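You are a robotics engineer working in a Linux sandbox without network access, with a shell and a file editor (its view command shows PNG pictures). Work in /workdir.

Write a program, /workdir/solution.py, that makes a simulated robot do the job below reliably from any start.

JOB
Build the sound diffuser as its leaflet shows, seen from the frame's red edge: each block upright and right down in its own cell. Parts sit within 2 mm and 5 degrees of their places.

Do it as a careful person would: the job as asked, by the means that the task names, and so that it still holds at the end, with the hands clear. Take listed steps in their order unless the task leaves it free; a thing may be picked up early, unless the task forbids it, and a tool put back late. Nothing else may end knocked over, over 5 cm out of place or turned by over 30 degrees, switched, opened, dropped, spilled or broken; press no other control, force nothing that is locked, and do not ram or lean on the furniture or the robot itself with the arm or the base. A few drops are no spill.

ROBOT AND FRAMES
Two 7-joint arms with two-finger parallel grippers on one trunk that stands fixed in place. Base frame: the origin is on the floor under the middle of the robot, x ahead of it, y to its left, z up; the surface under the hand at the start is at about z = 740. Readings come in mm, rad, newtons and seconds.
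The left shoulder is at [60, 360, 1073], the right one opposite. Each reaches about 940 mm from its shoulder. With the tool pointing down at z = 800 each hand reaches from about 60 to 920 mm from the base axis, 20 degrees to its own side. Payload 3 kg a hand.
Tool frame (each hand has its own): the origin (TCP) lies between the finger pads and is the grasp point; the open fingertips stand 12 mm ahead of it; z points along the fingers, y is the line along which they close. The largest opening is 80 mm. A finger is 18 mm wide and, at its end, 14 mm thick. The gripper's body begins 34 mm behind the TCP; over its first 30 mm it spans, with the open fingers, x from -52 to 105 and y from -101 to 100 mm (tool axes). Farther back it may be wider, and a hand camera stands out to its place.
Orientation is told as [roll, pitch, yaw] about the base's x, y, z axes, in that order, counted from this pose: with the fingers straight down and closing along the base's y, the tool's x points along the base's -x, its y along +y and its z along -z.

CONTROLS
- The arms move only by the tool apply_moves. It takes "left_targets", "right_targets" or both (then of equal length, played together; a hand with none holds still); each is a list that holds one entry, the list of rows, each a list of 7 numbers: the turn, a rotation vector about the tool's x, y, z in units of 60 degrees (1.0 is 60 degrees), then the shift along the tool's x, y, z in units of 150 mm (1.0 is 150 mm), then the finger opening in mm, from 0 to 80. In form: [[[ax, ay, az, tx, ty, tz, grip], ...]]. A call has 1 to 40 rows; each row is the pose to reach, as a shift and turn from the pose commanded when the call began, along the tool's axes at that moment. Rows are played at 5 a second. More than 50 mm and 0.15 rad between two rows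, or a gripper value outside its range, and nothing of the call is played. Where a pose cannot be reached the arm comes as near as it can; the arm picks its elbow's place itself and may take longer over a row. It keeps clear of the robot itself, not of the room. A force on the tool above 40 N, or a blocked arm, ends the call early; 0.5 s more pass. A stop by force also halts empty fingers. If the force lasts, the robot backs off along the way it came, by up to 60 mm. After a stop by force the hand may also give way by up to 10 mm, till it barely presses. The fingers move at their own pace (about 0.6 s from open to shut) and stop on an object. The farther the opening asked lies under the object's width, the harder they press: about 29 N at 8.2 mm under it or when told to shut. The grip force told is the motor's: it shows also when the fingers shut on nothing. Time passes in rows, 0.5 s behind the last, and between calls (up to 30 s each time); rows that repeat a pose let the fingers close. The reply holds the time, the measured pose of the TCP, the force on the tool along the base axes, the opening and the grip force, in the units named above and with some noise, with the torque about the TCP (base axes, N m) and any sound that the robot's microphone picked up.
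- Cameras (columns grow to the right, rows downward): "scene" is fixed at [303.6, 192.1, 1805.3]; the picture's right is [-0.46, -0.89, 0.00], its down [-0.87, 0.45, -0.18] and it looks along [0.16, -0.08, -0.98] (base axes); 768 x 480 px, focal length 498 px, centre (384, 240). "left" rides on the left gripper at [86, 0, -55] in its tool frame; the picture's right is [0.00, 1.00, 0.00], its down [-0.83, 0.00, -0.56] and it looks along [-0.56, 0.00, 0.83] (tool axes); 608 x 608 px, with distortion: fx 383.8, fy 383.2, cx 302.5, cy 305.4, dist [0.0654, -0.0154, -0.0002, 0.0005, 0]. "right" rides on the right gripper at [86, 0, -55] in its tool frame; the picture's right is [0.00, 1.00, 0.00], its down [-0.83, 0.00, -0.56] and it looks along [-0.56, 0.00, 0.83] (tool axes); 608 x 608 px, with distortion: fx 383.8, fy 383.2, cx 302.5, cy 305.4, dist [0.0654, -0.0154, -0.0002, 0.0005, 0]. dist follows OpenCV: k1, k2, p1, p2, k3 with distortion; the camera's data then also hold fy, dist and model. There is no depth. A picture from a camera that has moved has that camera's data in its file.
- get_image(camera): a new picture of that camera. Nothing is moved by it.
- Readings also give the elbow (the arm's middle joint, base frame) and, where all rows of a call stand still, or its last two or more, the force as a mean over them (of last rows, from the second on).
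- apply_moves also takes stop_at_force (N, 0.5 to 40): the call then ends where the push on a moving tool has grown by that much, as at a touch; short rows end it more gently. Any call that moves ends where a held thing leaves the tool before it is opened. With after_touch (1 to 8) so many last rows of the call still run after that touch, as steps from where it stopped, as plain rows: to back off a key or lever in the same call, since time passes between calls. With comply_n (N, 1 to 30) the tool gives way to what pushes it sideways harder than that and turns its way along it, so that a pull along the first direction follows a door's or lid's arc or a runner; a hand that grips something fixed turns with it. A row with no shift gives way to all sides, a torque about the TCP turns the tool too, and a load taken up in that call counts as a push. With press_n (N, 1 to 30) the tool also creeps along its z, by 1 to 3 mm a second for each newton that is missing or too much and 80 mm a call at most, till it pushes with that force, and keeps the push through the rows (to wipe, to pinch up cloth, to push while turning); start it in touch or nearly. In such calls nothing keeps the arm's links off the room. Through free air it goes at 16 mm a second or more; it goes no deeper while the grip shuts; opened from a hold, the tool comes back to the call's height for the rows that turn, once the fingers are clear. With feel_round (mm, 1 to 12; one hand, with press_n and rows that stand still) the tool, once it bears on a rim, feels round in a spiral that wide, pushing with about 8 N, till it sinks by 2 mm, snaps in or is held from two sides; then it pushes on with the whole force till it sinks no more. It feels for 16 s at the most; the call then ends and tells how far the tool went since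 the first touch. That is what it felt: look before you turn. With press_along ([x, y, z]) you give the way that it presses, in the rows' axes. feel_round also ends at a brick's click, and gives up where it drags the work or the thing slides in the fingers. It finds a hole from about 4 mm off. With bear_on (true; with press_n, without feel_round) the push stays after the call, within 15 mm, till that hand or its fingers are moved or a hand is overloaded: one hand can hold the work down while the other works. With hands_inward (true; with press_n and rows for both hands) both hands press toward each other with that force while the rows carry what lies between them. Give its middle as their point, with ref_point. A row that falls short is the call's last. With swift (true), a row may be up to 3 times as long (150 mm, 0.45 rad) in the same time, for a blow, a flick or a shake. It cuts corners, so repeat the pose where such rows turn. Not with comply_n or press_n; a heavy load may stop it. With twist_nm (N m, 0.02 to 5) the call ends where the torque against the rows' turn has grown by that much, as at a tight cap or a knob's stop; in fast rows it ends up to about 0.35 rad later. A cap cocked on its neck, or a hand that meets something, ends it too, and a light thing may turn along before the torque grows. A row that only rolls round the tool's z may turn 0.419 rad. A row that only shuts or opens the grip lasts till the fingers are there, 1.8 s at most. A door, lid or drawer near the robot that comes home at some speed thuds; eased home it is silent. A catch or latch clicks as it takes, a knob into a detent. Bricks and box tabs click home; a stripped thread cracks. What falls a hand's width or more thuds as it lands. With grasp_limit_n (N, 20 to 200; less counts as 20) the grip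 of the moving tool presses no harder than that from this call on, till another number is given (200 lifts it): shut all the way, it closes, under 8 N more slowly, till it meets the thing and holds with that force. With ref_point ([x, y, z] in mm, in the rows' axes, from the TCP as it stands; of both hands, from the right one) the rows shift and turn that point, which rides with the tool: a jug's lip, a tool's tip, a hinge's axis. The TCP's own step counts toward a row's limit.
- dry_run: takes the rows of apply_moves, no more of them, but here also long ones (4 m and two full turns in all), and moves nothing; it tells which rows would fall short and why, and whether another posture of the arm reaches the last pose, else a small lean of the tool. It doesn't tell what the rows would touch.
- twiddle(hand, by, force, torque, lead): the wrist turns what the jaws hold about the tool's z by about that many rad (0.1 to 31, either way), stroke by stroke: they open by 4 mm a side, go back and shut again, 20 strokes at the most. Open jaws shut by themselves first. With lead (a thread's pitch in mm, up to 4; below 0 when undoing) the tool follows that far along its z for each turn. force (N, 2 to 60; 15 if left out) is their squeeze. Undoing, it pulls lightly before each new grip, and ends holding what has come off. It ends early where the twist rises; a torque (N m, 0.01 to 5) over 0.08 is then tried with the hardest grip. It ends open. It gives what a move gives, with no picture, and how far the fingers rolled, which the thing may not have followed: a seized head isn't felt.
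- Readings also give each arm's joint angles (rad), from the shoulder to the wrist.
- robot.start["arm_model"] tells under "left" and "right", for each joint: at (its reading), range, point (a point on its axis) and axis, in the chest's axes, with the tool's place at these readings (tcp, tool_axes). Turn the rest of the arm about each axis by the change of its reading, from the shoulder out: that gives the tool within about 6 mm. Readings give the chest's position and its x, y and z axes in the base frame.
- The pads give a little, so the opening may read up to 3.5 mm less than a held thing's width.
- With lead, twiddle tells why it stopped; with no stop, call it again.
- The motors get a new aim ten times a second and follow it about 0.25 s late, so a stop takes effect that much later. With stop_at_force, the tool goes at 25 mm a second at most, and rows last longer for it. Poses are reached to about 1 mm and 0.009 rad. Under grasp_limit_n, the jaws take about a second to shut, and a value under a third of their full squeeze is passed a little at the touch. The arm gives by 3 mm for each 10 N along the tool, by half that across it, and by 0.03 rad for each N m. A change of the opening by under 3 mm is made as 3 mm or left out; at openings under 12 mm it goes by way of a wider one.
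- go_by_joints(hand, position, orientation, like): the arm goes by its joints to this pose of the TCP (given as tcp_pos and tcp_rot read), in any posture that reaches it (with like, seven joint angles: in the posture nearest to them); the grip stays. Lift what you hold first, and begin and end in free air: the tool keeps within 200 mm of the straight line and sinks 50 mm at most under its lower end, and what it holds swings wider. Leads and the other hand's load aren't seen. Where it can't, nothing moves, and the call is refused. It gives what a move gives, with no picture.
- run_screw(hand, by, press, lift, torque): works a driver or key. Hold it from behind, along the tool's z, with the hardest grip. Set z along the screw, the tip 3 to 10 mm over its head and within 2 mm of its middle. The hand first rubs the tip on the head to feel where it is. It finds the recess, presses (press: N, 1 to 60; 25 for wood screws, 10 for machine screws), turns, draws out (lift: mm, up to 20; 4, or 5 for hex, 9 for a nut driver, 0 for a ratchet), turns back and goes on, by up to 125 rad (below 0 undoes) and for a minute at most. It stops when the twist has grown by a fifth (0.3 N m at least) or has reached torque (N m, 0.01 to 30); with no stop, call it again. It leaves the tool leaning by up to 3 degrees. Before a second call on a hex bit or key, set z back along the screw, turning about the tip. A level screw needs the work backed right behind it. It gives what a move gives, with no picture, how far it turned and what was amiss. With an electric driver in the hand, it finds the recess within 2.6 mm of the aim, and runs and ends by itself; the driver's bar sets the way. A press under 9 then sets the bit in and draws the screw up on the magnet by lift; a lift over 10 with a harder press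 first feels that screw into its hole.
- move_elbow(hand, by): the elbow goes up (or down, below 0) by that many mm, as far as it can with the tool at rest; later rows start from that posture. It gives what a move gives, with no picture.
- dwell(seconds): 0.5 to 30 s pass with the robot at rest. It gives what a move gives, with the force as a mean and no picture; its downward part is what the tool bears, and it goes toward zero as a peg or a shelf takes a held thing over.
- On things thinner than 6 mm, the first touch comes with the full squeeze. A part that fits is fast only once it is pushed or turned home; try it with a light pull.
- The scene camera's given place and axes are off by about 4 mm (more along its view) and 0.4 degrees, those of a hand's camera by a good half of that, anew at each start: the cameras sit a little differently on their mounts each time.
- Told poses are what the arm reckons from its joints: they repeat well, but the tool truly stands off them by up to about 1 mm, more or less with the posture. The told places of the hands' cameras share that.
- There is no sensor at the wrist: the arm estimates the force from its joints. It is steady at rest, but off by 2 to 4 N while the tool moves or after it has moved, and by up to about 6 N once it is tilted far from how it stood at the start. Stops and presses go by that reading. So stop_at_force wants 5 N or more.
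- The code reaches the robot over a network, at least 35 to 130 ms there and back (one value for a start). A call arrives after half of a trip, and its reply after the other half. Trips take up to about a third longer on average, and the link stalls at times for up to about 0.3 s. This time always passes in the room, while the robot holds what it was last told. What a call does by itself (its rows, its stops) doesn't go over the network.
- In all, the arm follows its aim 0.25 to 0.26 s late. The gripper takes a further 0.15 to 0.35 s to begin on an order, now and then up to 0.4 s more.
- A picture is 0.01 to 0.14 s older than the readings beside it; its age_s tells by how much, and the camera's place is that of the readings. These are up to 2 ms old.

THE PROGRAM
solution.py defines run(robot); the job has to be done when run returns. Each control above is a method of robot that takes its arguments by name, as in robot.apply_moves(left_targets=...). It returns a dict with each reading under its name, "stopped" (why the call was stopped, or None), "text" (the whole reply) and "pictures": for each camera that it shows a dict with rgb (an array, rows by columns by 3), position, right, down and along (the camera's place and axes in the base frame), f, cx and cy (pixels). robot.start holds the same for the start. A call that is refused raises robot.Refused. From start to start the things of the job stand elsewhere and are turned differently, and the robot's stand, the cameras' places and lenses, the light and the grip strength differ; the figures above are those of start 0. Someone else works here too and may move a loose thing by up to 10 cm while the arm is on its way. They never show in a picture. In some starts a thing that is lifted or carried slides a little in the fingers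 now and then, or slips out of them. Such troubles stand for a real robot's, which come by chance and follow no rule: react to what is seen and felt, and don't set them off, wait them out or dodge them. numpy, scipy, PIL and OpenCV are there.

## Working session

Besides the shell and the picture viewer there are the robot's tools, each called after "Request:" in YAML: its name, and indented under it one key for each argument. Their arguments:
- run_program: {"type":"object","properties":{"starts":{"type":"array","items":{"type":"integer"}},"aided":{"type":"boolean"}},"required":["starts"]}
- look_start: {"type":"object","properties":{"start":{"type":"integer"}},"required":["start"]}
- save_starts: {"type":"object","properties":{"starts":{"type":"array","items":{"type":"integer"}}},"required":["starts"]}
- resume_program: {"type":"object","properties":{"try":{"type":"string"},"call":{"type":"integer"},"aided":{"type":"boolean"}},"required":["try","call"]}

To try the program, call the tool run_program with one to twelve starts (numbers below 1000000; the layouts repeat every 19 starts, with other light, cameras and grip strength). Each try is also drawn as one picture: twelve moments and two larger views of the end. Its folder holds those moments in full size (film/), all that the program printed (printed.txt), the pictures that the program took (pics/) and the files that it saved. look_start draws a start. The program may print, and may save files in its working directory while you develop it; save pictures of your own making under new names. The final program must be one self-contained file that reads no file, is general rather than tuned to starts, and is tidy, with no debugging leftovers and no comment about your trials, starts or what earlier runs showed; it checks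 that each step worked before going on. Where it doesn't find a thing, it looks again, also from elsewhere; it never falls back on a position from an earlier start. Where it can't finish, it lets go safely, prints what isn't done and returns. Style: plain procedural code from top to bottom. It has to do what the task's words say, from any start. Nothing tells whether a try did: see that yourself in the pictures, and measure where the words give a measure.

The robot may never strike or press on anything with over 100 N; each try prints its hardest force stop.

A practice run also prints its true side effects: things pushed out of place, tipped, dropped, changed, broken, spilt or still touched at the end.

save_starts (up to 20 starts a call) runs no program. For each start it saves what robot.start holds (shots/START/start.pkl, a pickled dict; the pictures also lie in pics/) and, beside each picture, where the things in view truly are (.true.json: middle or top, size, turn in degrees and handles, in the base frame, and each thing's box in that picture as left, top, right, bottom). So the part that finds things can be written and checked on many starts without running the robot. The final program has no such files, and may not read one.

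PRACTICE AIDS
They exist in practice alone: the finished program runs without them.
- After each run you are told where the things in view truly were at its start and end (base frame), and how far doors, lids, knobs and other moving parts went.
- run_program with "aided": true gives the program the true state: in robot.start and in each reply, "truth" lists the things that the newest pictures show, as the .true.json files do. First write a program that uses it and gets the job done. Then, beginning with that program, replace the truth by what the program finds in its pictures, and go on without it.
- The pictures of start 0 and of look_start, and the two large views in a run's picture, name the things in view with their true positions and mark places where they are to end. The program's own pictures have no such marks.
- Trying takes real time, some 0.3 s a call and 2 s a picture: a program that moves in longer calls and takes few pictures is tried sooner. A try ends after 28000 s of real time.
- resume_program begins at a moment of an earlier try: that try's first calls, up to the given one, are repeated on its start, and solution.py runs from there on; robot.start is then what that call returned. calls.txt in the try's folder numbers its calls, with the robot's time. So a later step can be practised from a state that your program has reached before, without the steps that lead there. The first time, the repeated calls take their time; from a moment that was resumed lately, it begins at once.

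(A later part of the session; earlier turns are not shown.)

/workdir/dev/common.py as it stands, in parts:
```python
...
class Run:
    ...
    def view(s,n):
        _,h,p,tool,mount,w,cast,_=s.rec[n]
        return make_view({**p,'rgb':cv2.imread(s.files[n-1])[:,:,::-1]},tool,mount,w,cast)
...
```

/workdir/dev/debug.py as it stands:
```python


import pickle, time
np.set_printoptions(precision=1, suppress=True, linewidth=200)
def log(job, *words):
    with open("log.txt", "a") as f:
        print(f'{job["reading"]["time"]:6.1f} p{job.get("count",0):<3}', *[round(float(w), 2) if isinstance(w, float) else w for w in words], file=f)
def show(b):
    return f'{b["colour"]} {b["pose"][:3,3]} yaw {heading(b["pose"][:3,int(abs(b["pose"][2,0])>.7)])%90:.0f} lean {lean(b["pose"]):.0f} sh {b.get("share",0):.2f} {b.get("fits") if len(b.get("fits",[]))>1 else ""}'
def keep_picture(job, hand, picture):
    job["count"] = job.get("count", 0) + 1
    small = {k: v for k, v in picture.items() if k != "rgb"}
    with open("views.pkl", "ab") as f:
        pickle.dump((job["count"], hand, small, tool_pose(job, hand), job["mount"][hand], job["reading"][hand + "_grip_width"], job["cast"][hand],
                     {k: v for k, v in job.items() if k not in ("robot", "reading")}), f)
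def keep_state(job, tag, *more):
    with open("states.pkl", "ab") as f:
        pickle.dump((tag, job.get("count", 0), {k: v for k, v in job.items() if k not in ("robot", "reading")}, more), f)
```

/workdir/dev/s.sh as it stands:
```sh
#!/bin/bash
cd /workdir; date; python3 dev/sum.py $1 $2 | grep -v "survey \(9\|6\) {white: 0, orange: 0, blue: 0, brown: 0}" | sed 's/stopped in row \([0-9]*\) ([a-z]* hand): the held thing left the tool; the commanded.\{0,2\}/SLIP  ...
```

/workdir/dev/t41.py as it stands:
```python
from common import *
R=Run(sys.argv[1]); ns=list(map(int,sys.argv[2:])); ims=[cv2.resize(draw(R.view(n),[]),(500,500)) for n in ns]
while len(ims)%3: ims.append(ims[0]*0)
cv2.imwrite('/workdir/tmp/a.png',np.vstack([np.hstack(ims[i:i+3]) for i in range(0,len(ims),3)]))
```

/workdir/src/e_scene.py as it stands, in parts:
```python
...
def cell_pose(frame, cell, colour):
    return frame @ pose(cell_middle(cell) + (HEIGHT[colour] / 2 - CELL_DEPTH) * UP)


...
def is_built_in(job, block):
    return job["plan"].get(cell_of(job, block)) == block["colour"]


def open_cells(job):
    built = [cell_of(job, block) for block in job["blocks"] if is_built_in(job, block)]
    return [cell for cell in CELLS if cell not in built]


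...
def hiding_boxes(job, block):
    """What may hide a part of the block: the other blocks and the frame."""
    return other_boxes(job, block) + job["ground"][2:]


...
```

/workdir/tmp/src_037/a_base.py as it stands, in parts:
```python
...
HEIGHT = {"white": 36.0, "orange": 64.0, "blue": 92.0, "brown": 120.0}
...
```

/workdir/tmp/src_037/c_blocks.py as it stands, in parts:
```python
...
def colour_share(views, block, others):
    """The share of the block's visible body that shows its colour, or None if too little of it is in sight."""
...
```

Request:
run_program:
  starts: [133,171,190,71,72,73,74,75,77,78]

```text
start 133: the program ran to its end; ended at 791 s after 445 calls; force stops 0; side effects: none; picture: runs/039_start133/film.png
truly, at the start (base frame, mm): white diffuser block middle [392.0, 38.0, 768.0], turned 67.0 degrees; white diffuser block middle [366.0, -120.0, 768.0], turned -175.0 degrees; white diffuser block middle [301.0, 287.0, 759.0], turned 81.0 degrees; white diffuser block middle [386.0, -228.0, 768.0], turned -90.0 degrees; orange diffuser block middle [386.0, 168.0, 782.0], turned -87.0 degrees; orange diffuser block middle [386.0, -302.0, 782.0], turned -94.0 degrees; orange diffuser block middle [461.0, 242.0, 782.0], turned -90.0 degrees; orange diffuser block middle [462.0, -205.0, 782.0], turned 127.0 degrees; orange diffuser block middle [461.0, 168.0, 782.0], turned -94.0 degrees; blue diffuser block middle [461.0, -302.0, 796.0], turned -90.0 degrees; blue diffuser block middle [536.0, 242.0, 796.0], turned -87.0 degrees; blue diffuser block middle [536.0, -228.0, 796.0], turned -94.0 degrees; blue diffuser block middle [536.0, 168.0, 796.0], turned -90.0 degrees; blue diffuser block middle [536.0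, -302.0, 796.0], turned -87.0 degrees; brown diffuser block middle [611.0, 242.0, 810.0], turned -94.0 degrees; brown diffuser block middle [611.0, -228.0, 810.0], turned -90.0 degrees
truly, at the end (base frame, mm): white diffuser block middle [608.0, 34.0, 777.0], turned 90.0 degrees; white diffuser block middle [524.0, -51.0, 777.0], turned -180.0 degrees; white diffuser block middle [608.0, -136.0, 777.0], turned -180.0 degrees; white diffuser block middle [566.0, -9.0, 777.0], turned -90.0 degrees; orange diffuser block middle [524.0, 34.0, 791.0], turned -90.0 degrees; orange diffuser block middle [566.0, -136.0, 791.0], turned 180.0 degrees; orange diffuser block middle [566.0, 76.0, 791.0], turned 0.0 degrees; orange diffuser block middle [524.0, -94.0, 791.0], turned 180.0 degrees; orange diffuser block middle [608.0, -51.0, 791.0], turned -89.0 degrees; blue diffuser block middle [609.0, -93.0, 805.0], turned -90.0 degrees; blue diffuser block middle [609.0, 75.0, 805.0], turned 0.0 degrees; blue diffuser block middle [567.0, -51.0, 805.0], turned -90.0 degrees; blue diffuser block middle [525.0, -9.0, 805.0], turned -90.0 degrees; blue diffuser block middle [524.0, -136.0, 805.0], turned -91.0 degrees; brown diffuser block middle [524.0, 76.0, 819.0], turned -90.0 degrees; brown diffuser block middle [609.0, -9.0, 819.0], turned -90.0 degrees
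The diffuser is built.

start 171: the program ran to its end; ended at 881 s after 471 calls; force stops 0; side effects: none; picture: runs/039_start171/film.png
truly, at the start (base frame, mm): white diffuser block middle [392.0, 38.0, 768.0], turned 67.0 degrees; white diffuser block middle [366.0, -120.0, 768.0], turned -175.0 degrees; white diffuser block middle [301.0, 287.0, 759.0], turned 81.0 degrees; white diffuser block middle [386.0, -228.0, 768.0], turned -90.0 degrees; orange diffuser block middle [386.0, 168.0, 782.0], turned -87.0 degrees; orange diffuser block middle [386.0, -302.0, 782.0], turned -94.0 degrees; orange diffuser block middle [461.0, 242.0, 782.0], turned -90.0 degrees; orange diffuser block middle [462.0, -205.0, 782.0], turned 127.0 degrees; orange diffuser block middle [461.0, 168.0, 782.0], turned -94.0 degrees; blue diffuser block middle [461.0, -302.0, 796.0], turned -90.0 degrees; blue diffuser block middle [536.0, 242.0, 796.0], turned -87.0 degrees; blue diffuser block middle [536.0, -228.0, 796.0], turned -94.0 degrees; blue diffuser block middle [536.0, 168.0, 796.0], turned -90.0 degrees; blue diffuser block middle [536.0, -302.0, 796.0], turned -87.0 degrees; brown diffuser block middle [611.0, 242.0, 810.0], turned -94.0 degrees; brown diffuser block middle [611.0, -228.0, 810.0], turned -90.0 degrees
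truly, at the end (base frame, mm): white diffuser block middle [609.0, 34.0, 777.0], turned 90.0 degrees; white diffuser block middle [524.0, -51.0, 777.0], turned 90.0 degrees; white diffuser block middle [567.0, -9.0, 777.0], turned -90.0 degrees; orange diffuser block middle [567.0, 76.0, 791.0], turned 0.0 degrees; orange diffuser block middle [524.0, -93.0, 791.0], turned 180.0 degrees; orange diffuser block middle [524.0, 33.0, 791.0], turned -90.0 degrees; blue diffuser block middle [608.0, 75.0, 805.0], turned -90.0 degrees; blue diffuser block middle [525.0, -8.0, 805.0], turned -90.0 degrees; brown diffuser block middle [525.0, 75.0, 819.0], turned -90.0 degrees; brown diffuser block middle [609.0, -9.0, 819.0], turned -90.0 degrees; brown diffuser block middle [567.0, 33.0, 819.0], turned -90.0 degrees; folded teal t-shirt middle [515.0, -529.0, 769.0], turned -89.0 degrees; tape tray middle [404.0, 425.0, 765.0], turned -90.0 degrees; folded teal t-shirt middle [532.0, -524.0, 749.0], turned -91.0 degrees; cassette middle [556.0, 475.0, 775.0], turned -177.0 degrees; cassette middle [556.0, 415.0, 775.0], turned -180.0 degrees
The diffuser is built.

start 190: the program ran to its end; ended at 868 s after 470 calls; force stops 0; side effects: none; picture: runs/039_start190/film.png
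truly, at the start (base frame, mm): white diffuser block middle [392.0, 38.0, 768.0], turned 67.0 degrees; white diffuser block middle [366.0, -120.0, 768.0], turned -175.0 degrees; white diffuser block middle [301.0, 287.0, 759.0], turned 81.0 degrees; white diffuser block middle [386.0, -228.0, 768.0], turned -90.0 degrees; orange diffuser block middle [386.0, 168.0, 782.0], turned -87.0 degrees; orange diffuser block middle [386.0, -302.0, 782.0], turned -94.0 degrees; orange diffuser block middle [461.0, 242.0, 782.0], turned -90.0 degrees; orange diffuser block middle [462.0, -205.0, 782.0], turned 127.0 degrees; orange diffuser block middle [461.0, 168.0, 782.0], turned -94.0 degrees; blue diffuser block middle [461.0, -302.0, 796.0], turned -90.0 degrees; blue diffuser block middle [536.0, 242.0, 796.0], turned -87.0 degrees; blue diffuser block middle [536.0, -228.0, 796.0], turned -94.0 degrees; blue diffuser block middle [536.0, 168.0, 796.0], turned -90.0 degrees; blue diffuser block middle [536.0, -302.0, 796.0], turned -87.0 degrees; brown diffuser block middle [611.0, 242.0, 810.0], turned -94.0 degrees; brown diffuser block middle [611.0, -228.0, 810.0], turned -90.0 degrees
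truly, at the end (base frame, mm): white diffuser block middle [609.0, 33.0, 777.0], turned 90.0 degrees; white diffuser block middle [524.0, -51.0, 777.0], turned -180.0 degrees; white diffuser block middle [566.0, -10.0, 777.0], turned -90.0 degrees; orange diffuser block middle [567.0, -136.0, 791.0], turned 180.0 degrees; orange diffuser block middle [566.0, 76.0, 791.0], turned 0.0 degrees; orange diffuser block middle [524.0, -94.0, 791.0], turned 180.0 degrees; orange diffuser block middle [524.0, 33.0, 791.0], turned -90.0 degrees; blue diffuser block middle [609.0, -94.0, 805.0], turned -90.0 degrees; blue diffuser block middle [609.0, 76.0, 805.0], turned 0.0 degrees; blue diffuser block middle [567.0, -51.0, 805.0], turned -89.0 degrees; blue diffuser block middle [524.0, -9.0, 805.0], turned -90.0 degrees; blue diffuser block middle [524.0, -135.0, 805.0], turned -90.0 degrees; brown diffuser block middle [524.0, 76.0, 819.0], turned -90.0 degrees; brown diffuser block middle [609.0, -9.0, 819.0], turned -90.0 degrees; brown diffuser block middle [566.0, 33.0, 819.0], turned -90.0 degrees; brown diffuser block middle [567.0, -93.0, 819.0], turned -90.0 degrees
The diffuser is built.

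start 71: the program ran to its end; ended at 741 s after 420 calls; force stops 0; side effects: none; picture: runs/039_start71/film.png
truly, at the start (base frame, mm): white diffuser block middle [369.0, 3.0, 768.0], turned -41.0 degrees; white diffuser block middle [372.0, -144.0, 768.0], turned -130.0 degrees; white diffuser block middle [365.0, 194.0, 768.0], turned 172.0 degrees; white diffuser block middle [386.0, -278.0, 768.0], turned -90.0 degrees; orange diffuser block middle [386.0, 118.0, 782.0], turned -87.0 degrees; orange diffuser block middle [368.0, -363.0, 782.0], turned -106.0 degrees; orange diffuser block middle [461.0, 192.0, 782.0], turned -90.0 degrees; orange diffuser block middle [461.0, -278.0, 782.0], turned -87.0 degrees; orange diffuser block middle [461.0, 118.0, 782.0], turned -94.0 degrees; blue diffuser block middle [461.0, -352.0, 796.0], turned -90.0 degrees; blue diffuser block middle [536.0, 192.0, 796.0], turned -87.0 degrees; blue diffuser block middle [536.0, -278.0, 796.0], turned -94.0 degrees; blue diffuser block middle [536.0, 118.0, 796.0], turned -90.0 degrees; blue diffuser block middle [536.0, -352.0, 796.0], turned -87.0 degrees; brown diffuser block middle [607.0, 224.0, 810.0], turned -42.0 degrees; brown diffuser block middle [611.0, -278.0, 810.0], turned -90.0 degrees
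truly, at the end (base frame, mm): white diffuser block middle [567.0, -58.0, 777.0], turned -90.0 degrees; white diffuser block middle [524.0, -100.0, 777.0], turned -90.0 degrees; white diffuser block middle [608.0, -17.0, 777.0], turned 180.0 degrees; white diffuser block middle [609.0, -185.0, 777.0], turned -180.0 degrees; orange diffuser block middle [566.0, -185.0, 791.0], turned -90.0 degrees; orange diffuser block middle [567.0, 26.0, 791.0], turned 0.0 degrees; orange diffuser block middle [525.0, -143.0, 791.0], turned -90.0 degrees; orange diffuser block middle [524.0, -16.0, 791.0], turned -89.0 degrees; blue diffuser block middle [525.0, -185.0, 805.0], turned -90.0 degrees; blue diffuser block middle [608.0, 25.0, 805.0], turned -91.0 degrees; blue diffuser block middle [567.0, -101.0, 805.0], turned -90.0 degrees; blue diffuser block middle [524.0, -58.0, 805.0], turned -90.0 degrees; blue diffuser block middle [609.0, -143.0, 805.0], turned -90.0 degrees; brown diffuser block middle [524.0, 26.0, 819.0], turned 0.0 degrees; brown diffuser block middle [567.0, -16.0, 819.0], turned -90.0 degrees; brown diffuser block middle [609.0, -58.0, 819.0], turned -90.0 degrees
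The diffuser is built.

start 72: the program ran to its end; ended at 943 s after 547 calls; force stops 0; side effects: none; picture: runs/039_start72/film.png
truly, at the start (base frame, mm): white diffuser block middle [436.0, 35.0, 768.0], turned -90.0 degrees; white diffuser block middle [408.0, -197.0, 768.0], turned 16.0 degrees; white diffuser block middle [413.0, 210.0, 768.0], turned 163.0 degrees; white diffuser block middle [436.0, -278.0, 768.0], turned -90.0 degrees; orange diffuser block middle [423.0, 104.0, 782.0], turned 115.0 degrees; orange diffuser block middle [436.0, -352.0, 782.0], turned -94.0 degrees; orange diffuser block middle [511.0, 192.0, 782.0], turned -90.0 degrees; orange diffuser block middle [511.0, -278.0, 782.0], turned -87.0 degrees; orange diffuser block middle [515.0, 96.0, 782.0], turned -130.0 degrees; blue diffuser block middle [511.0, -352.0, 796.0], turned -90.0 degrees; blue diffuser block middle [581.0, 215.0, 796.0], turned 107.0 degrees; blue diffuser block middle [586.0, -278.0, 796.0], turned -94.0 degrees; blue diffuser block middle [586.0, 118.0, 796.0], turned -90.0 degrees; blue diffuser block middle [586.0, -352.0, 796.0], turned -87.0 degrees; brown diffuser block middle [661.0, 192.0, 810.0], turned -94.0 degrees; brown diffuser block middle [661.0, -278.0, 810.0], turned -90.0 degrees
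truly, at the end (base frame, mm): white diffuser block middle [616.0, -59.0, 777.0], turned 0.0 degrees; white diffuser block middle [574.0, -101.0, 777.0], turned 0.0 degrees; white diffuser block middle [658.0, -17.0, 777.0], turned 180.0 degrees; white diffuser block middle [658.0, -185.0, 777.0], turned 0.0 degrees; orange diffuser block middle [574.0, -17.0, 791.0], turned 0.0 degrees; orange diffuser block middle [617.0, -185.0, 791.0], turned -90.0 degrees; orange diffuser block middle [616.0, 26.0, 791.0], turned 0.0 degrees; orange diffuser block middle [574.0, -144.0, 791.0], turned -90.0 degrees; orange diffuser block middle [659.0, -101.0, 791.0], turned 179.0 degrees; blue diffuser block middle [659.0, -143.0, 805.0], turned -90.0 degrees; blue diffuser block middle [659.0, 25.0, 805.0], turned 89.0 degrees; blue diffuser block middle [617.0, -101.0, 805.0], turned -90.0 degrees; blue diffuser block middle [575.0, -59.0, 805.0], turned -90.0 degrees; blue diffuser block middle [575.0, -186.0, 805.0], turned -90.0 degrees; brown diffuser block middle [574.0, 26.0, 819.0], turned -90.0 degrees; brown diffuser block middle [658.0, -59.0, 819.0], turned -90.0 degrees
The diffuser is built.

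start 73: the program ran to its end; ended at 700 s after 402 calls; force stops 0; side effects: none; picture: runs/039_start73/film.png
truly, at the start (base frame, mm): white diffuser block middle [319.0, 10.0, 768.0], turned 89.0 degrees; white diffuser block middle [344.0, -168.0, 768.0], turned -128.0 degrees; white diffuser block middle [336.0, 192.0, 768.0], turned -93.0 degrees; white diffuser block middle [336.0, -278.0, 768.0], turned -90.0 degrees; orange diffuser block middle [336.0, 118.0, 782.0], turned -87.0 degrees; orange diffuser block middle [336.0, -352.0, 782.0], turned -93.0 degrees; orange diffuser block middle [411.0, 192.0, 782.0], turned -90.0 degrees; orange diffuser block middle [411.0, -278.0, 782.0], turned -87.0 degrees; orange diffuser block middle [411.0, 118.0, 782.0], turned -94.0 degrees; blue diffuser block middle [411.0, -352.0, 796.0], turned -90.0 degrees; blue diffuser block middle [477.0, 220.0, 796.0], turned -59.0 degrees; blue diffuser block middle [486.0, -278.0, 796.0], turned -94.0 degrees; blue diffuser block middle [486.0, 118.0, 796.0], turned -90.0 degrees; blue diffuser block middle [486.0, -352.0, 796.0], turned -87.0 degrees; brown diffuser block middle [561.0, 192.0, 810.0], turned -94.0 degrees; brown diffuser block middle [561.0, -278.0, 810.0], turned -90.0 degrees
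truly, at the end (base frame, mm): white diffuser block middle [516.0, -58.0, 777.0], turned 0.0 degrees; white diffuser block middle [474.0, -101.0, 777.0], turned -90.0 degrees; white diffuser block middle [559.0, -17.0, 777.0], turned -90.0 degrees; white diffuser block middle [558.0, -186.0, 777.0], turned 180.0 degrees; orange diffuser block middle [559.0, -101.0, 791.0], turned -90.0 degrees; orange diffuser block middle [516.0, -185.0, 791.0], turned 180.0 degrees; orange diffuser block middle [516.0, 26.0, 791.0], turned 1.0 degrees; orange diffuser block middle [474.0, -143.0, 791.0], turned -90.0 degrees; orange diffuser block middle [474.0, -16.0, 791.0], turned -90.0 degrees; blue diffuser block middle [559.0, -144.0, 805.0], turned -90.0 degrees; blue diffuser block middle [559.0, 25.0, 805.0], turned -90.0 degrees; blue diffuser block middle [517.0, -100.0, 805.0], turned -90.0 degrees; blue diffuser block middle [474.0, -59.0, 805.0], turned -90.0 degrees; blue diffuser block middle [474.0, -185.0, 805.0], turned -90.0 degrees; brown diffuser block middle [474.0, 26.0, 819.0], turned -90.0 degrees; brown diffuser block middle [558.0, -58.0, 819.0], turned -90.0 degrees
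The diffuser is built.

start 74: the program ran to its end; ended at 1015 s after 553 calls; force stops 0; side effects: none; picture: runs/039_start74/film.png
truly, at the start (base frame, mm): white diffuser block middle [486.0, 35.0, 768.0], turned -90.0 degrees; white diffuser block middle [486.0, 192.0, 768.0], turned -93.0 degrees; orange diffuser block middle [486.0, 118.0, 782.0], turned -87.0 degrees; orange diffuser block middle [477.0, -361.0, 782.0], turned 72.0 degrees; orange diffuser block middle [561.0, 216.0, 782.0], turned -134.0 degrees; orange diffuser block middle [568.0, -264.0, 782.0], turned 50.0 degrees; orange diffuser block middle [561.0, 118.0, 782.0], turned -94.0 degrees; blue diffuser block middle [561.0, -352.0, 796.0], turned -90.0 degrees; blue diffuser block middle [636.0, 192.0, 796.0], turned -87.0 degrees; blue diffuser block middle [636.0, -278.0, 796.0], turned -94.0 degrees; blue diffuser block middle [636.0, 118.0, 796.0], turned -90.0 degrees; blue diffuser block middle [636.0, -352.0, 796.0], turned -87.0 degrees; brown diffuser block middle [711.0, 192.0, 810.0], turned -94.0 degrees; brown diffuser block middle [711.0, -278.0, 810.0], turned -90.0 degrees; brown diffuser block middle [710.0, 96.0, 810.0], turned 114.0 degrees; brown diffuser block middle [711.0, -352.0, 810.0], turned -94.0 degrees
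truly, at the end (base frame, mm): white diffuser block middle [491.0, -122.0, 768.0], turned 90.0 degrees; white diffuser block middle [624.0, -101.0, 777.0], turned -90.0 degrees; white diffuser block middle [709.0, -16.0, 777.0], turned 0.0 degrees; white diffuser block middle [708.0, -185.0, 777.0], turned 0.0 degrees; orange diffuser block middle [709.0, -101.0, 791.0], turned -180.0 degrees; orange diffuser block middle [666.0, -185.0, 791.0], turned 90.0 degrees; orange diffuser block middle [666.0, 25.0, 791.0], turned 0.0 degrees; orange diffuser block middle [624.0, -143.0, 791.0], turned 90.0 degrees; orange diffuser block middle [624.0, -16.0, 791.0], turned -90.0 degrees; blue diffuser block middle [486.0, 87.0, 796.0], turned -90.0 degrees; blue diffuser block middle [708.0, 26.0, 805.0], turned 179.0 degrees; blue diffuser block middle [667.0, 207.0, 796.0], turned -90.0 degrees; blue diffuser block middle [485.0, 208.0, 796.0], turned -180.0 degrees; blue diffuser block middle [625.0, -186.0, 805.0], turned -90.0 degrees; brown diffuser block middle [624.0, 26.0, 819.0], turned -90.0 degrees; brown diffuser block middle [575.0, 147.0, 810.0], turned -90.0 degrees
Not finished: no white block was found that a hand can take and set in. Cells still to fill, as (row from the red edge, column from the right): [(0, 3), (1, 1), (1, 2), (1, 3), (1, 4), (2, 1), (2, 3)]

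start 75: the program ran to its end; ended at 743 s after 425 calls; force stops 0; side effects: none; picture: runs/039_start75/film.png
truly, at the start (base frame, mm): white diffuser block middle [349.0, 57.0, 768.0], turned -118.0 degrees; white diffuser block middle [333.0, -133.0, 768.0], turned 75.0 degrees; white diffuser block middle [336.0, 242.0, 768.0], turned -93.0 degrees; white diffuser block middle [336.0, -228.0, 768.0], turned -90.0 degrees; orange diffuser block middle [336.0, 168.0, 782.0], turned -87.0 degrees; orange diffuser block middle [336.0, -302.0, 782.0], turned -93.0 degrees; orange diffuser block middle [411.0, 242.0, 782.0], turned -90.0 degrees; orange diffuser block middle [411.0, -228.0, 782.0], turned -87.0 degrees; orange diffuser block middle [411.0, 168.0, 782.0], turned -94.0 degrees; blue diffuser block middle [411.0, -302.0, 796.0], turned -90.0 degrees; blue diffuser block middle [486.0, 242.0, 796.0], turned -87.0 degrees; blue diffuser block middle [486.0, -228.0, 796.0], turned -94.0 degrees; blue diffuser block middle [486.0, 168.0, 796.0], turned -90.0 degrees; blue diffuser block middle [486.0, -302.0, 796.0], turned -87.0 degrees; brown diffuser block middle [561.0, 242.0, 810.0], turned -94.0 degrees; brown diffuser block middle [561.0, -228.0, 810.0], turned -90.0 degrees
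truly, at the end (base frame, mm): white diffuser block middle [517.0, -8.0, 777.0], turned 180.0 degrees; white diffuser block middle [475.0, -51.0, 777.0], turned 90.0 degrees; white diffuser block middle [558.0, 33.0, 777.0], turned -90.0 degrees; orange diffuser block middle [516.0, -136.0, 791.0], turned 180.0 degrees; orange diffuser block middle [516.0, 76.0, 791.0], turned 0.0 degrees; orange diffuser block middle [474.0, -94.0, 791.0], turned -90.0 degrees; orange diffuser block middle [475.0, 33.0, 791.0], turned -90.0 degrees; blue diffuser block middle [558.0, -93.0, 805.0], turned -90.0 degrees; blue diffuser block middle [558.0, 75.0, 805.0], turned -91.0 degrees; blue diffuser block middle [516.0, -52.0, 805.0], turned -90.0 degrees; blue diffuser block middle [474.0, -8.0, 805.0], turned -90.0 degrees; blue diffuser block middle [474.0, -136.0, 805.0], turned -90.0 degrees; brown diffuser block middle [474.0, 76.0, 819.0], turned -90.0 degrees; brown diffuser block middle [559.0, -9.0, 819.0], turned -90.0 degrees; brown diffuser block middle [516.0, 33.0, 819.0], turned -90.0 degrees; brown diffuser block middle [516.0, -94.0, 819.0], turned -90.0 degrees
The diffuser is built.

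start 77: the program ran to its end; ended at 858 s after 482 calls; force stops 0; side effects: none; picture: runs/039_start77/film.png
truly, at the start (base frame, mm): white diffuser block middle [480.0, -100.0, 768.0], turned -59.0 degrees; white diffuser block middle [486.0, -295.0, 768.0], turned -87.0 degrees; white diffuser block middle [458.0, 135.0, 768.0], turned -146.0 degrees; white diffuser block middle [486.0, -378.0, 768.0], turned -90.0 degrees; orange diffuser block middle [486.0, 18.0, 782.0], turned -87.0 degrees; orange diffuser block middle [496.0, -464.0, 782.0], turned -74.0 degrees; orange diffuser block middle [581.0, 136.0, 782.0], turned 178.0 degrees; orange diffuser block middle [561.0, -378.0, 782.0], turned -87.0 degrees; orange diffuser block middle [561.0, 18.0, 782.0], turned -94.0 degrees; blue diffuser block middle [561.0, -452.0, 796.0], turned -90.0 degrees; blue diffuser block middle [636.0, 92.0, 796.0], turned -87.0 degrees; blue diffuser block middle [636.0, -378.0, 796.0], turned -94.0 degrees; blue diffuser block middle [636.0, 18.0, 796.0], turned -90.0 degrees; blue diffuser block middle [636.0, -452.0, 796.0], turned -87.0 degrees; brown diffuser block middle [711.0, 92.0, 810.0], turned -94.0 degrees; brown diffuser block middle [711.0, -378.0, 810.0], turned -90.0 degrees
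truly, at the end (base frame, mm): white diffuser block middle [667.0, -159.0, 777.0], turned 0.0 degrees; white diffuser block middle [625.0, -200.0, 777.0], turned 0.0 degrees; white diffuser block middle [709.0, -116.0, 777.0], turned -180.0 degrees; white diffuser block middle [709.0, -285.0, 777.0], turned -180.0 degrees; orange diffuser block middle [625.0, -117.0, 791.0], turned -90.0 degrees; orange diffuser block middle [666.0, -286.0, 791.0], turned -90.0 degrees; orange diffuser block middle [667.0, -74.0, 791.0], turned -90.0 degrees; orange diffuser block middle [624.0, -244.0, 791.0], turned -90.0 degrees; orange diffuser block middle [709.0, -200.0, 791.0], turned -90.0 degrees; blue diffuser block middle [709.0, -243.0, 805.0], turned -90.0 degrees; blue diffuser block middle [708.0, -74.0, 805.0], turned -90.0 degrees; blue diffuser block middle [667.0, -201.0, 805.0], turned -90.0 degrees; blue diffuser block middle [624.0, -159.0, 805.0], turned -90.0 degrees; blue diffuser block middle [625.0, -286.0, 805.0], turned -90.0 degrees; brown diffuser block middle [624.0, -74.0, 819.0], turned -90.0 degrees; brown diffuser block middle [709.0, -159.0, 819.0], turned -90.0 degrees
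The diffuser is built.

start 78: the program ran to its end; ended at 944 s after 542 calls; force stops 0; side effects: none; picture: runs/039_start78/film.png
truly, at the start (base frame, mm): white diffuser block middle [325.0, 80.0, 768.0], turned 176.0 degrees; white diffuser block middle [290.0, 248.0, 768.0], turned 164.0 degrees; orange diffuser block middle [336.0, 168.0, 782.0], turned -87.0 degrees; orange diffuser block middle [336.0, -302.0, 782.0], turned -94.0 degrees; orange diffuser block middle [411.0, 242.0, 782.0], turned -90.0 degrees; orange diffuser block middle [411.0, -228.0, 782.0], turned -87.0 degrees; orange diffuser block middle [411.0, 168.0, 782.0], turned -94.0 degrees; blue diffuser block middle [411.0, -302.0, 796.0], turned -90.0 degrees; blue diffuser block middle [486.0, 242.0, 796.0], turned -87.0 degrees; blue diffuser block middle [486.0, -228.0, 796.0], turned -94.0 degrees; blue diffuser block middle [486.0, 168.0, 796.0], turned -90.0 degrees; blue diffuser block middle [486.0, -302.0, 796.0], turned -87.0 degrees; brown diffuser block middle [561.0, 242.0, 810.0], turned -94.0 degrees; brown diffuser block middle [561.0, -228.0, 810.0], turned -90.0 degrees; brown diffuser block middle [561.0, 168.0, 810.0], turned -87.0 degrees; brown diffuser block middle [561.0, -302.0, 810.0], turned -94.0 degrees
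truly, at the end (base frame, mm): white diffuser block middle [516.0, -9.0, 777.0], turned 90.0 degrees; white diffuser block middle [474.0, -51.0, 777.0], turned -180.0 degrees; white diffuser block middle [558.0, 34.0, 777.0], turned 180.0 degrees; white diffuser block middle [558.0, -136.0, 777.0], turned 90.0 degrees; orange diffuser block middle [559.0, -51.0, 791.0], turned -90.0 degrees; orange diffuser block middle [516.0, -136.0, 791.0], turned 180.0 degrees; orange diffuser block middle [516.0, 76.0, 791.0], turned 1.0 degrees; orange diffuser block middle [474.0, -93.0, 791.0], turned -90.0 degrees; orange diffuser block middle [474.0, 33.0, 791.0], turned -90.0 degrees; blue diffuser block middle [558.0, -94.0, 805.0], turned -90.0 degrees; blue diffuser block middle [558.0, 75.0, 805.0], turned -90.0 degrees; blue diffuser block middle [516.0, -51.0, 805.0], turned -90.0 degrees; blue diffuser block middle [474.0, -9.0, 805.0], turned 0.0 degrees; blue diffuser block middle [473.0, -136.0, 805.0], turned -90.0 degrees; brown diffuser block middle [474.0, 76.0, 819.0], turned -90.0 degrees; brown diffuser block middle [559.0, -9.0, 819.0], turned -90.0 degrees
The diffuser is built.
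```

```bash
cd /workdir; dev/s.sh '039_start74' 70; grep -n "FRAME\|gone\|askew" runs/039_start74/log.txt | cut -c1-170; cat tmp/tt2.out; pgrep -f t22.py
```

```text
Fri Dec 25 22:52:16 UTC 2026
39_start74 transfers 27 downs 28 rim 1 weak frame fits 1
 177.4 p36 T right brown [ 711. -278.1 810.9] yaw 1 lean 0 g [ 0. 0. 49.] yaw 1 tilt 0 to (([486.1, 207.4, 810.9]), 0) 0
 362.8 p67 T right brown [485.6 207.6 810.9] yaw 0 lean 0 g [ 0. 0. 49.] yaw 0 tilt 0 to (([ 486.2, -272.6, 810.9]), 0) 0
 742.4 p131 seated block gone white [665.9 -58.8 777.9] yaw 89 lean 0 sh 0.81 0.3943108
 776.4 p133 found white [665.5 -56.6 778.9] yaw 90 lean 90 sh 0.69 True
 776.4 p133 T right brown [ 665.3 -142.9 819.9] yaw 90 lean 0 g [ 0. 0. 49.] yaw 0 tilt 0 to (([ 486.2, -362.6, 810.9]), 0) 0
 801.1 p138 T right brown [665.9 -16.3 819.9] yaw 0 lean 0 g [ 0. 0. 49.] yaw 0 tilt 0 to (([ 636.2, -332.6, 810.9]), 0) 0
 829.7 p143 T right brown [708.4 -58.2 819.9] yaw 90 lean 0 g [ 0. 0. 49.] yaw 0 tilt 0 to (([576.1, 147.4, 810.9]), 0) 0
 855.9 p148 T right blue [624. -58.9 805.9] yaw 90 lean 0 g [ 0. 0. 35.] yaw 90 tilt 0 to (([486.1, 207.4, 796.9]), 0) 0
 884.0 p153 T right blue [ 708.1 -142.4 805.9] yaw 90 lean 0 g [ 0. 0. 35.] yaw 0 tilt 0 to (([486.1, 87.4, 796.9]), 0) 0
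 920.9 p158 T left blue [ 665.1 -100.6 805.9] yaw 0 lean 0 g [ 0. 0. 35.] yaw 0 tilt 0 to (([666.1, 207.4, 796.9]), 0) 0
 959.2 p163 T right white [665.5 -56.6 778.9] yaw 90 lean 90 g [ 7. 14. 0.] yaw 90 tilt 90 to (([ 486.2, -122.6, 769.9]), 90) 0
296: 742.4 p131   seated block gone white [665.9 -58.8 777.9] yaw 89 lean 0 sh 0.81  0.3943108
9535
9536
9539
9541
```

View /workdir/runs/039_start74/film.png

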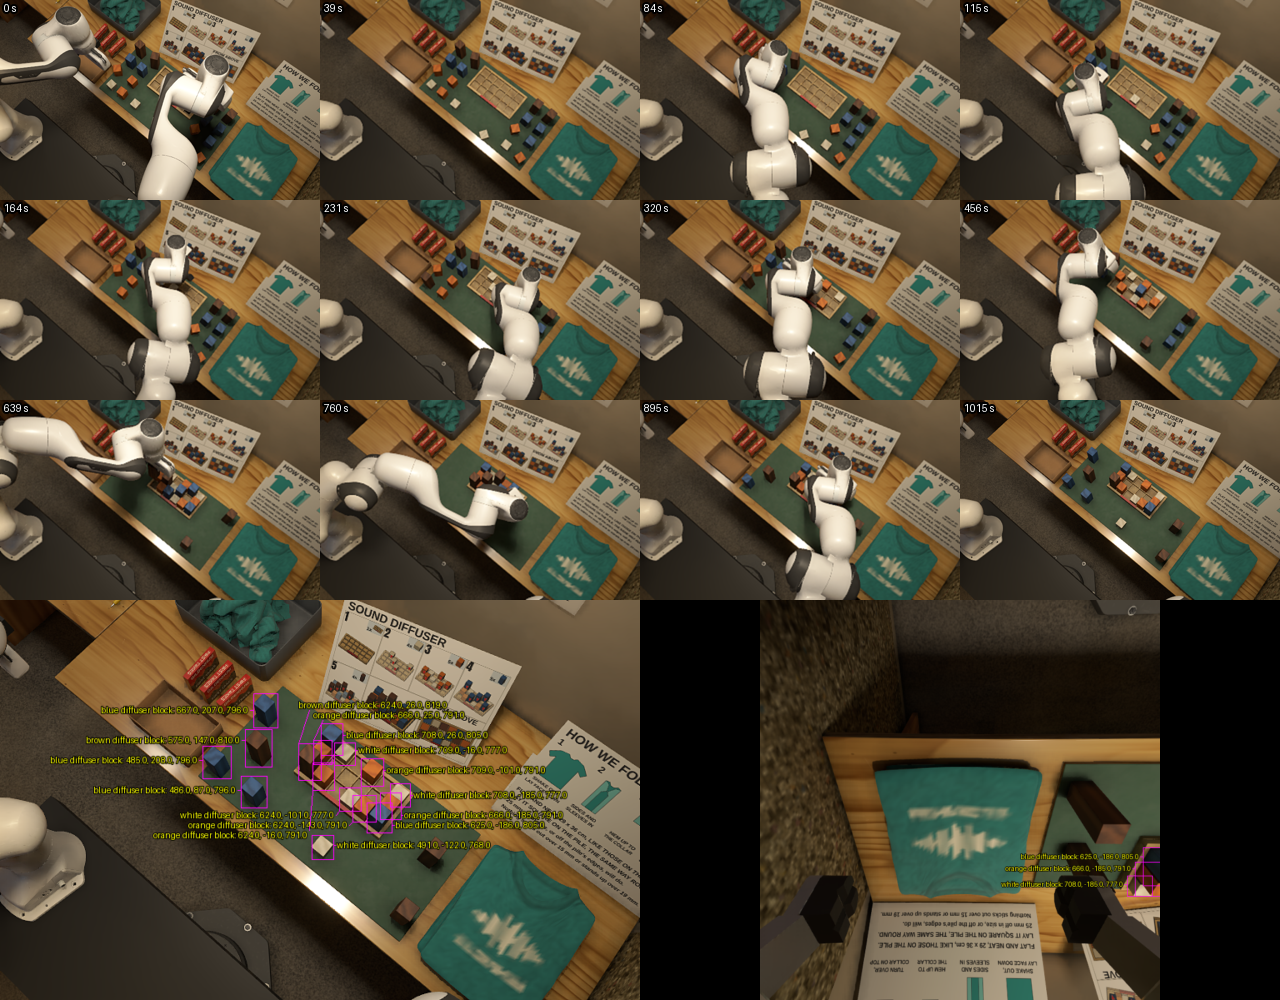

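```bash
cd /workdir; sed -n '283,303p;372,420p' runs/039_start74/log.txt | cut -c1-190; grep -h "seated white" runs/03[1-9]*/log.txt | awk '{print $5}' | sort -n | head -30 | tr '\n' ' '; echo;  grep -h "seated \(or\|bl[u]\|br\)" runs/03[1-9]*/log.txt | awk '{print $5,$4}' | sort -n | head -12 | tr '\n' ' '; cd dev; OMP_NUM_THREADS=1 python3 t41.py 039_start74 123 124 125 132 133 168
```

```text
 742.4 p131   seated brown 0.8942283 0.85
 742.4 p131   seated orange 0.8060476 0.85
 742.4 p131   seated brown 0.83178973 0.91
 742.4 p131   seated brown 0.9702494 0.89
 742.4 p131   seated brown 0.8666165 0.93
 742.4 p131   seated blue 0.9708261 0.89
 742.4 p131   seated orange 0.6700158 0.87
 742.4 p131   seated blue 0.95171136 0.9
 742.4 p131   seated orange 0.8853917 0.76
 742.4 p131   seated orange 0.8732145 0.92
 742.4 p131   seated blue 0.88456655 0.96
 742.4 p131   seated white 0.9178224 0.94
 742.4 p131   seated white 0.3943108 0.6
 742.4 p131   seated block gone white [665.9 -58.8 777.9] yaw 89 lean 0 sh 0.81  0.3943108
 760.3 p132   above white [ 860.1 -397.9  758.9] yaw 0 lean 0 sh -0.60  [ 0.  0. -0.]
 776.4 p133   above white [665.5 -56.6 778.9] yaw 90 lean 90 sh 0.93  [0.9 1.6 0. ]
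 776.4 p133   found white [665.5 -56.6 778.9] yaw 90 lean 90 sh 0.69  True
 776.4 p133 survey 9 {'white': 0, 'orange': 0, 'blue': 0, 'brown': 0}
 776.4 p133 TRANSFER right brown [ 665.3 -142.9  819.9] yaw 90 lean 0 sh 0.94  grasp [ 0.  0. 49.] yaw 0 tilt 0 to (array([ 486.2, -362.6,  810.9]), 0) 0
 782.4 p134   look brown [ 665.1 -143.2  819.9] yaw 90 lean 0 sh 0.93  [-0.1 -0.2 -0. ]
 785.2 p135   look brown [ 665.5 -143.   819.9] yaw 0 lean 0 sh 0.85  [ 0.3  0.2 -0. ]
1008.8 p176 survey 6 {'white': 0, 'orange': 0, 'blue': 0, 'brown': 0}
0.38406992 0.3943108 0.43452308 0.44464156 0.45247644 0.47605437 0.5016869 0.5022623 0.5102769 0.6599176 0.69719684 0.79573286 0.8333676 0.8370247 0.84120995 0.84806746 0.8500208 0.85189325 0.86834997 0.87076616 0.8752238 0.877376 0.8913396 0.8926774 0.89525265 0.8970172 0.89793146 0.89854187 0.898561 0.8990788 
0.5627405 orange 0.5754148 orange 0.57602394 orange 0.58591694 orange 0.5869197 orange 0.5934702 orange 0.5952088 orange 0.60697055 orange 0.60843575 orange 0.61050016 orange 0.6112694 orange 0.612348 orange 
```

View /workdir/tmp/a.png

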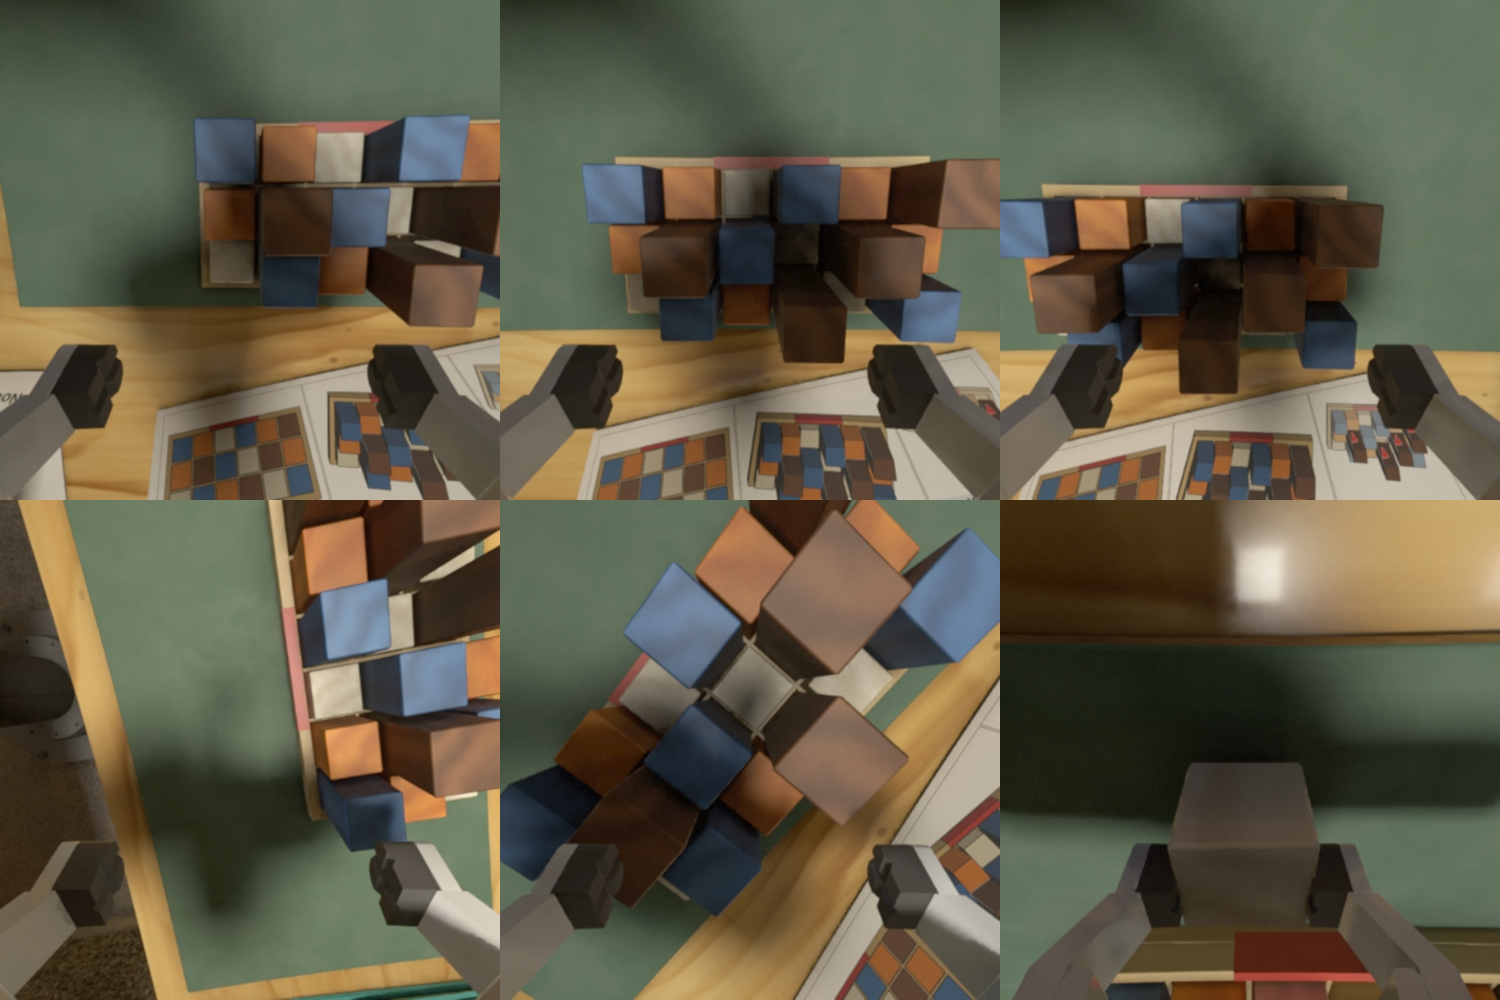

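```bash
cd /workdir; tail -22 runs/039_start74/log.txt | cut -c1-200; cd dev; cat > t46.py <<'E'
from common import *
import collections
pres=collections.defaultdict(list); absent=collections.defaultdict(list)
def stats(views,b,others):
    each=[colour_share([v],b,others) for v in views]; each=[e for e in each if e is not None]
    return colour_share(views,b,others), max(each,default=None)
for name in sys.argv[1:]:
    R=Run(name)
    for tag,n,job,more in R.states:
        if tag!='survey' or not any(is_built_in(job,b) for b in job['blocks']) or more[0]>9: continue
        views=[R.view(i) for i in range(n-more[0]+1,n+1)]
        if not open_cells(job):
            for b in job['blocks']: pres[b['colour']].append((*stats(views,b,hiding_boxes(job,b)),name,n))
        else:
            for c in open_cells(job):
                b={'colour':job['plan'][c],'pose':cell_pose(job['frame'],c,job['plan'][c])}
                absent[b['colour']].append((*stats(views,b,hiding_boxes(job,None)),name,n))
for c in HEIGHT:
    for k,lab in ((0,'pooled'),(1,'best')):
        p=sorted(x[k] for x in pres[c] if x[k] is not None); a=sorted((x[k] for x in absent[c] if x[k] is not None),reverse=True)
        print(c,lab,'present',len(p),'of',len(pres[c]),np.array(p[:8]),'absent',len(a),np.array(a[:4]),np.percentile(a,[90,75,50]) if a else '')
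E
OMP_NUM_THREADS=1 python3 t46.py $(cd ../runs; ls -d 03[5-9]_*)
```

```text
 931.1 p160   look blue [ 666.1 -100.3  805.9] yaw 0 lean 0 sh 0.92  [ 0.6 -0.1 -0. ]
 932.9 p160   grip 37.7 44.1 [0.2 0.  0.5]
 941.6 p161   hold 0.95  0.97 0 0 [-0.2  0.1  0. ] [0.1 0.2 0. ]
 947.9 p162   hold 0.97  0.97 0 0 [ 0.1  0.  -0. ] [0. 0. 0.]
 950.0 p162 move ended left stopped in row 6 (left hand): the force on the tool changed by as much as w [0.8 0.2 9. ] 0.37
 950.0 p162   down [ 0.7  0.4 -0. ] [-1.7, 0.6, -1.8]
 952.4 p163   look blue [666.5 207.3 796.9] yaw 1 lean 0 sh 0.87  [ 0.4 -0.1 -0. ]
 959.2 p163 TRANSFER right white [665.5 -56.6 778.9] yaw 90 lean 90 sh 0.69  grasp [ 7. 14.  0.] yaw 90 tilt 90 to (array([ 486.2, -122.6,  769.9]), 90) 0
 963.8 p164   look white [666.3 -60.1 778.9] yaw 90 lean 90 sh 0.64  [ 0.9 -3.5 -0. ]
 969.6 p165   look white [666.3 -62.7 778.9] yaw 90 lean 90 sh 0.87  [-0.  -2.6 -0. ]
 970.8 p166   look white [666.  -63.2 778.9] yaw 90 lean 90 sh 0.84  [-0.3 -0.5 -0. ]
 972.6 p166   grip 37.2 43.6 [0.5 0.2 0.1]
 978.1 p167   hold 0.72  0.77 0 0 [0.2 0.1 0. ] [-0.   0.5  0. ]
 982.3 p168   hold 0.74  0.74 0 0 [-0.2 -0.   0. ] [-0.  0.  0.]
 984.4 p168 move ended right stopped in row 6 (right hand): the force on the tool changed by as much as  [0.9 0.8 9.1] 0.54
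 984.4 p168   down [1.2 0.9 0.1] [0.5, -0.9, 1.5]
 987.1 p169   look white [ 489.6 -121.3  769.9] yaw 89 lean 90 sh 0.63  [3.5 1.4 0. ]
 989.1 p170   above white [ 491.3 -122.   768.9] yaw 90 lean 0 sh 0.96  [ 1.7 -0.7 -1. ]
1000.0 p173   elbow right [-97.1, -370.1, 1358.9] [-44.1, -290.2, 1375.0] None [0.3 0.7 0.9]
1005.4 p173   elbow left [284.2, 331.9, 1308.9] [263.1, 305.9, 1323.0] None [0.2 1.2 1.8]
1008.8 p176   still 0.92 [-0.   0.2  0. ] 0.01
1008.8 p176 survey 6 {'white': 0, 'orange': 0, 'blue': 0, 'brown': 0}
white pooled present 159 of 168 [0.38 0.39 0.44 0.45 0.48 0.5  0.5  0.66] absent 12 [0.5  0.47 0.42 0.4 ] [0.46 0.4  0.35]
white best present 146 of 168 [0.   0.04 0.04 0.05 0.06 0.1  0.1  0.37] absent 12 [0.65 0.61 0.6  0.56] [0.61 0.57 0.53]
orange pooled present 210 of 210 [0.58 0.58 0.59 0.59 0.6  0.61 0.61 0.61] absent 81 [0.03 0.02 0.02 0.01] [0.01 0.   0.  ]
orange best present 206 of 210 [0.47 0.48 0.49 0.5  0.51 0.52 0.53 0.54] absent 81 [0.12 0.11 0.08 0.07] [0.06 0.   0.  ]
blue pooled present 210 of 210 [0.78 0.81 0.83 0.84 0.84 0.84 0.84 0.84] absent 180 [0.09 0.05 0.04 0.04] [0.01 0.01 0.  ]
blue best present 210 of 210 [0.9  0.9  0.9  0.92 0.93 0.94 0.94 0.95] absent 180 [0.48 0.21 0.19 0.18] [0.06 0.03 0.  ]
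brown pooled present 168 of 168 [0.81 0.83 0.84 0.84 0.85 0.86 0.86 0.86] absent 193 [0.15 0.15 0.14 0.14] [0.1  0.07 0.03]
brown best present 168 of 168 [0.9  0.93 0.93 0.94 0.94 0.94 0.94 0.95] absent 193 [0.56 0.54 0.47 0.41] [0.24 0.14 0.08]
```

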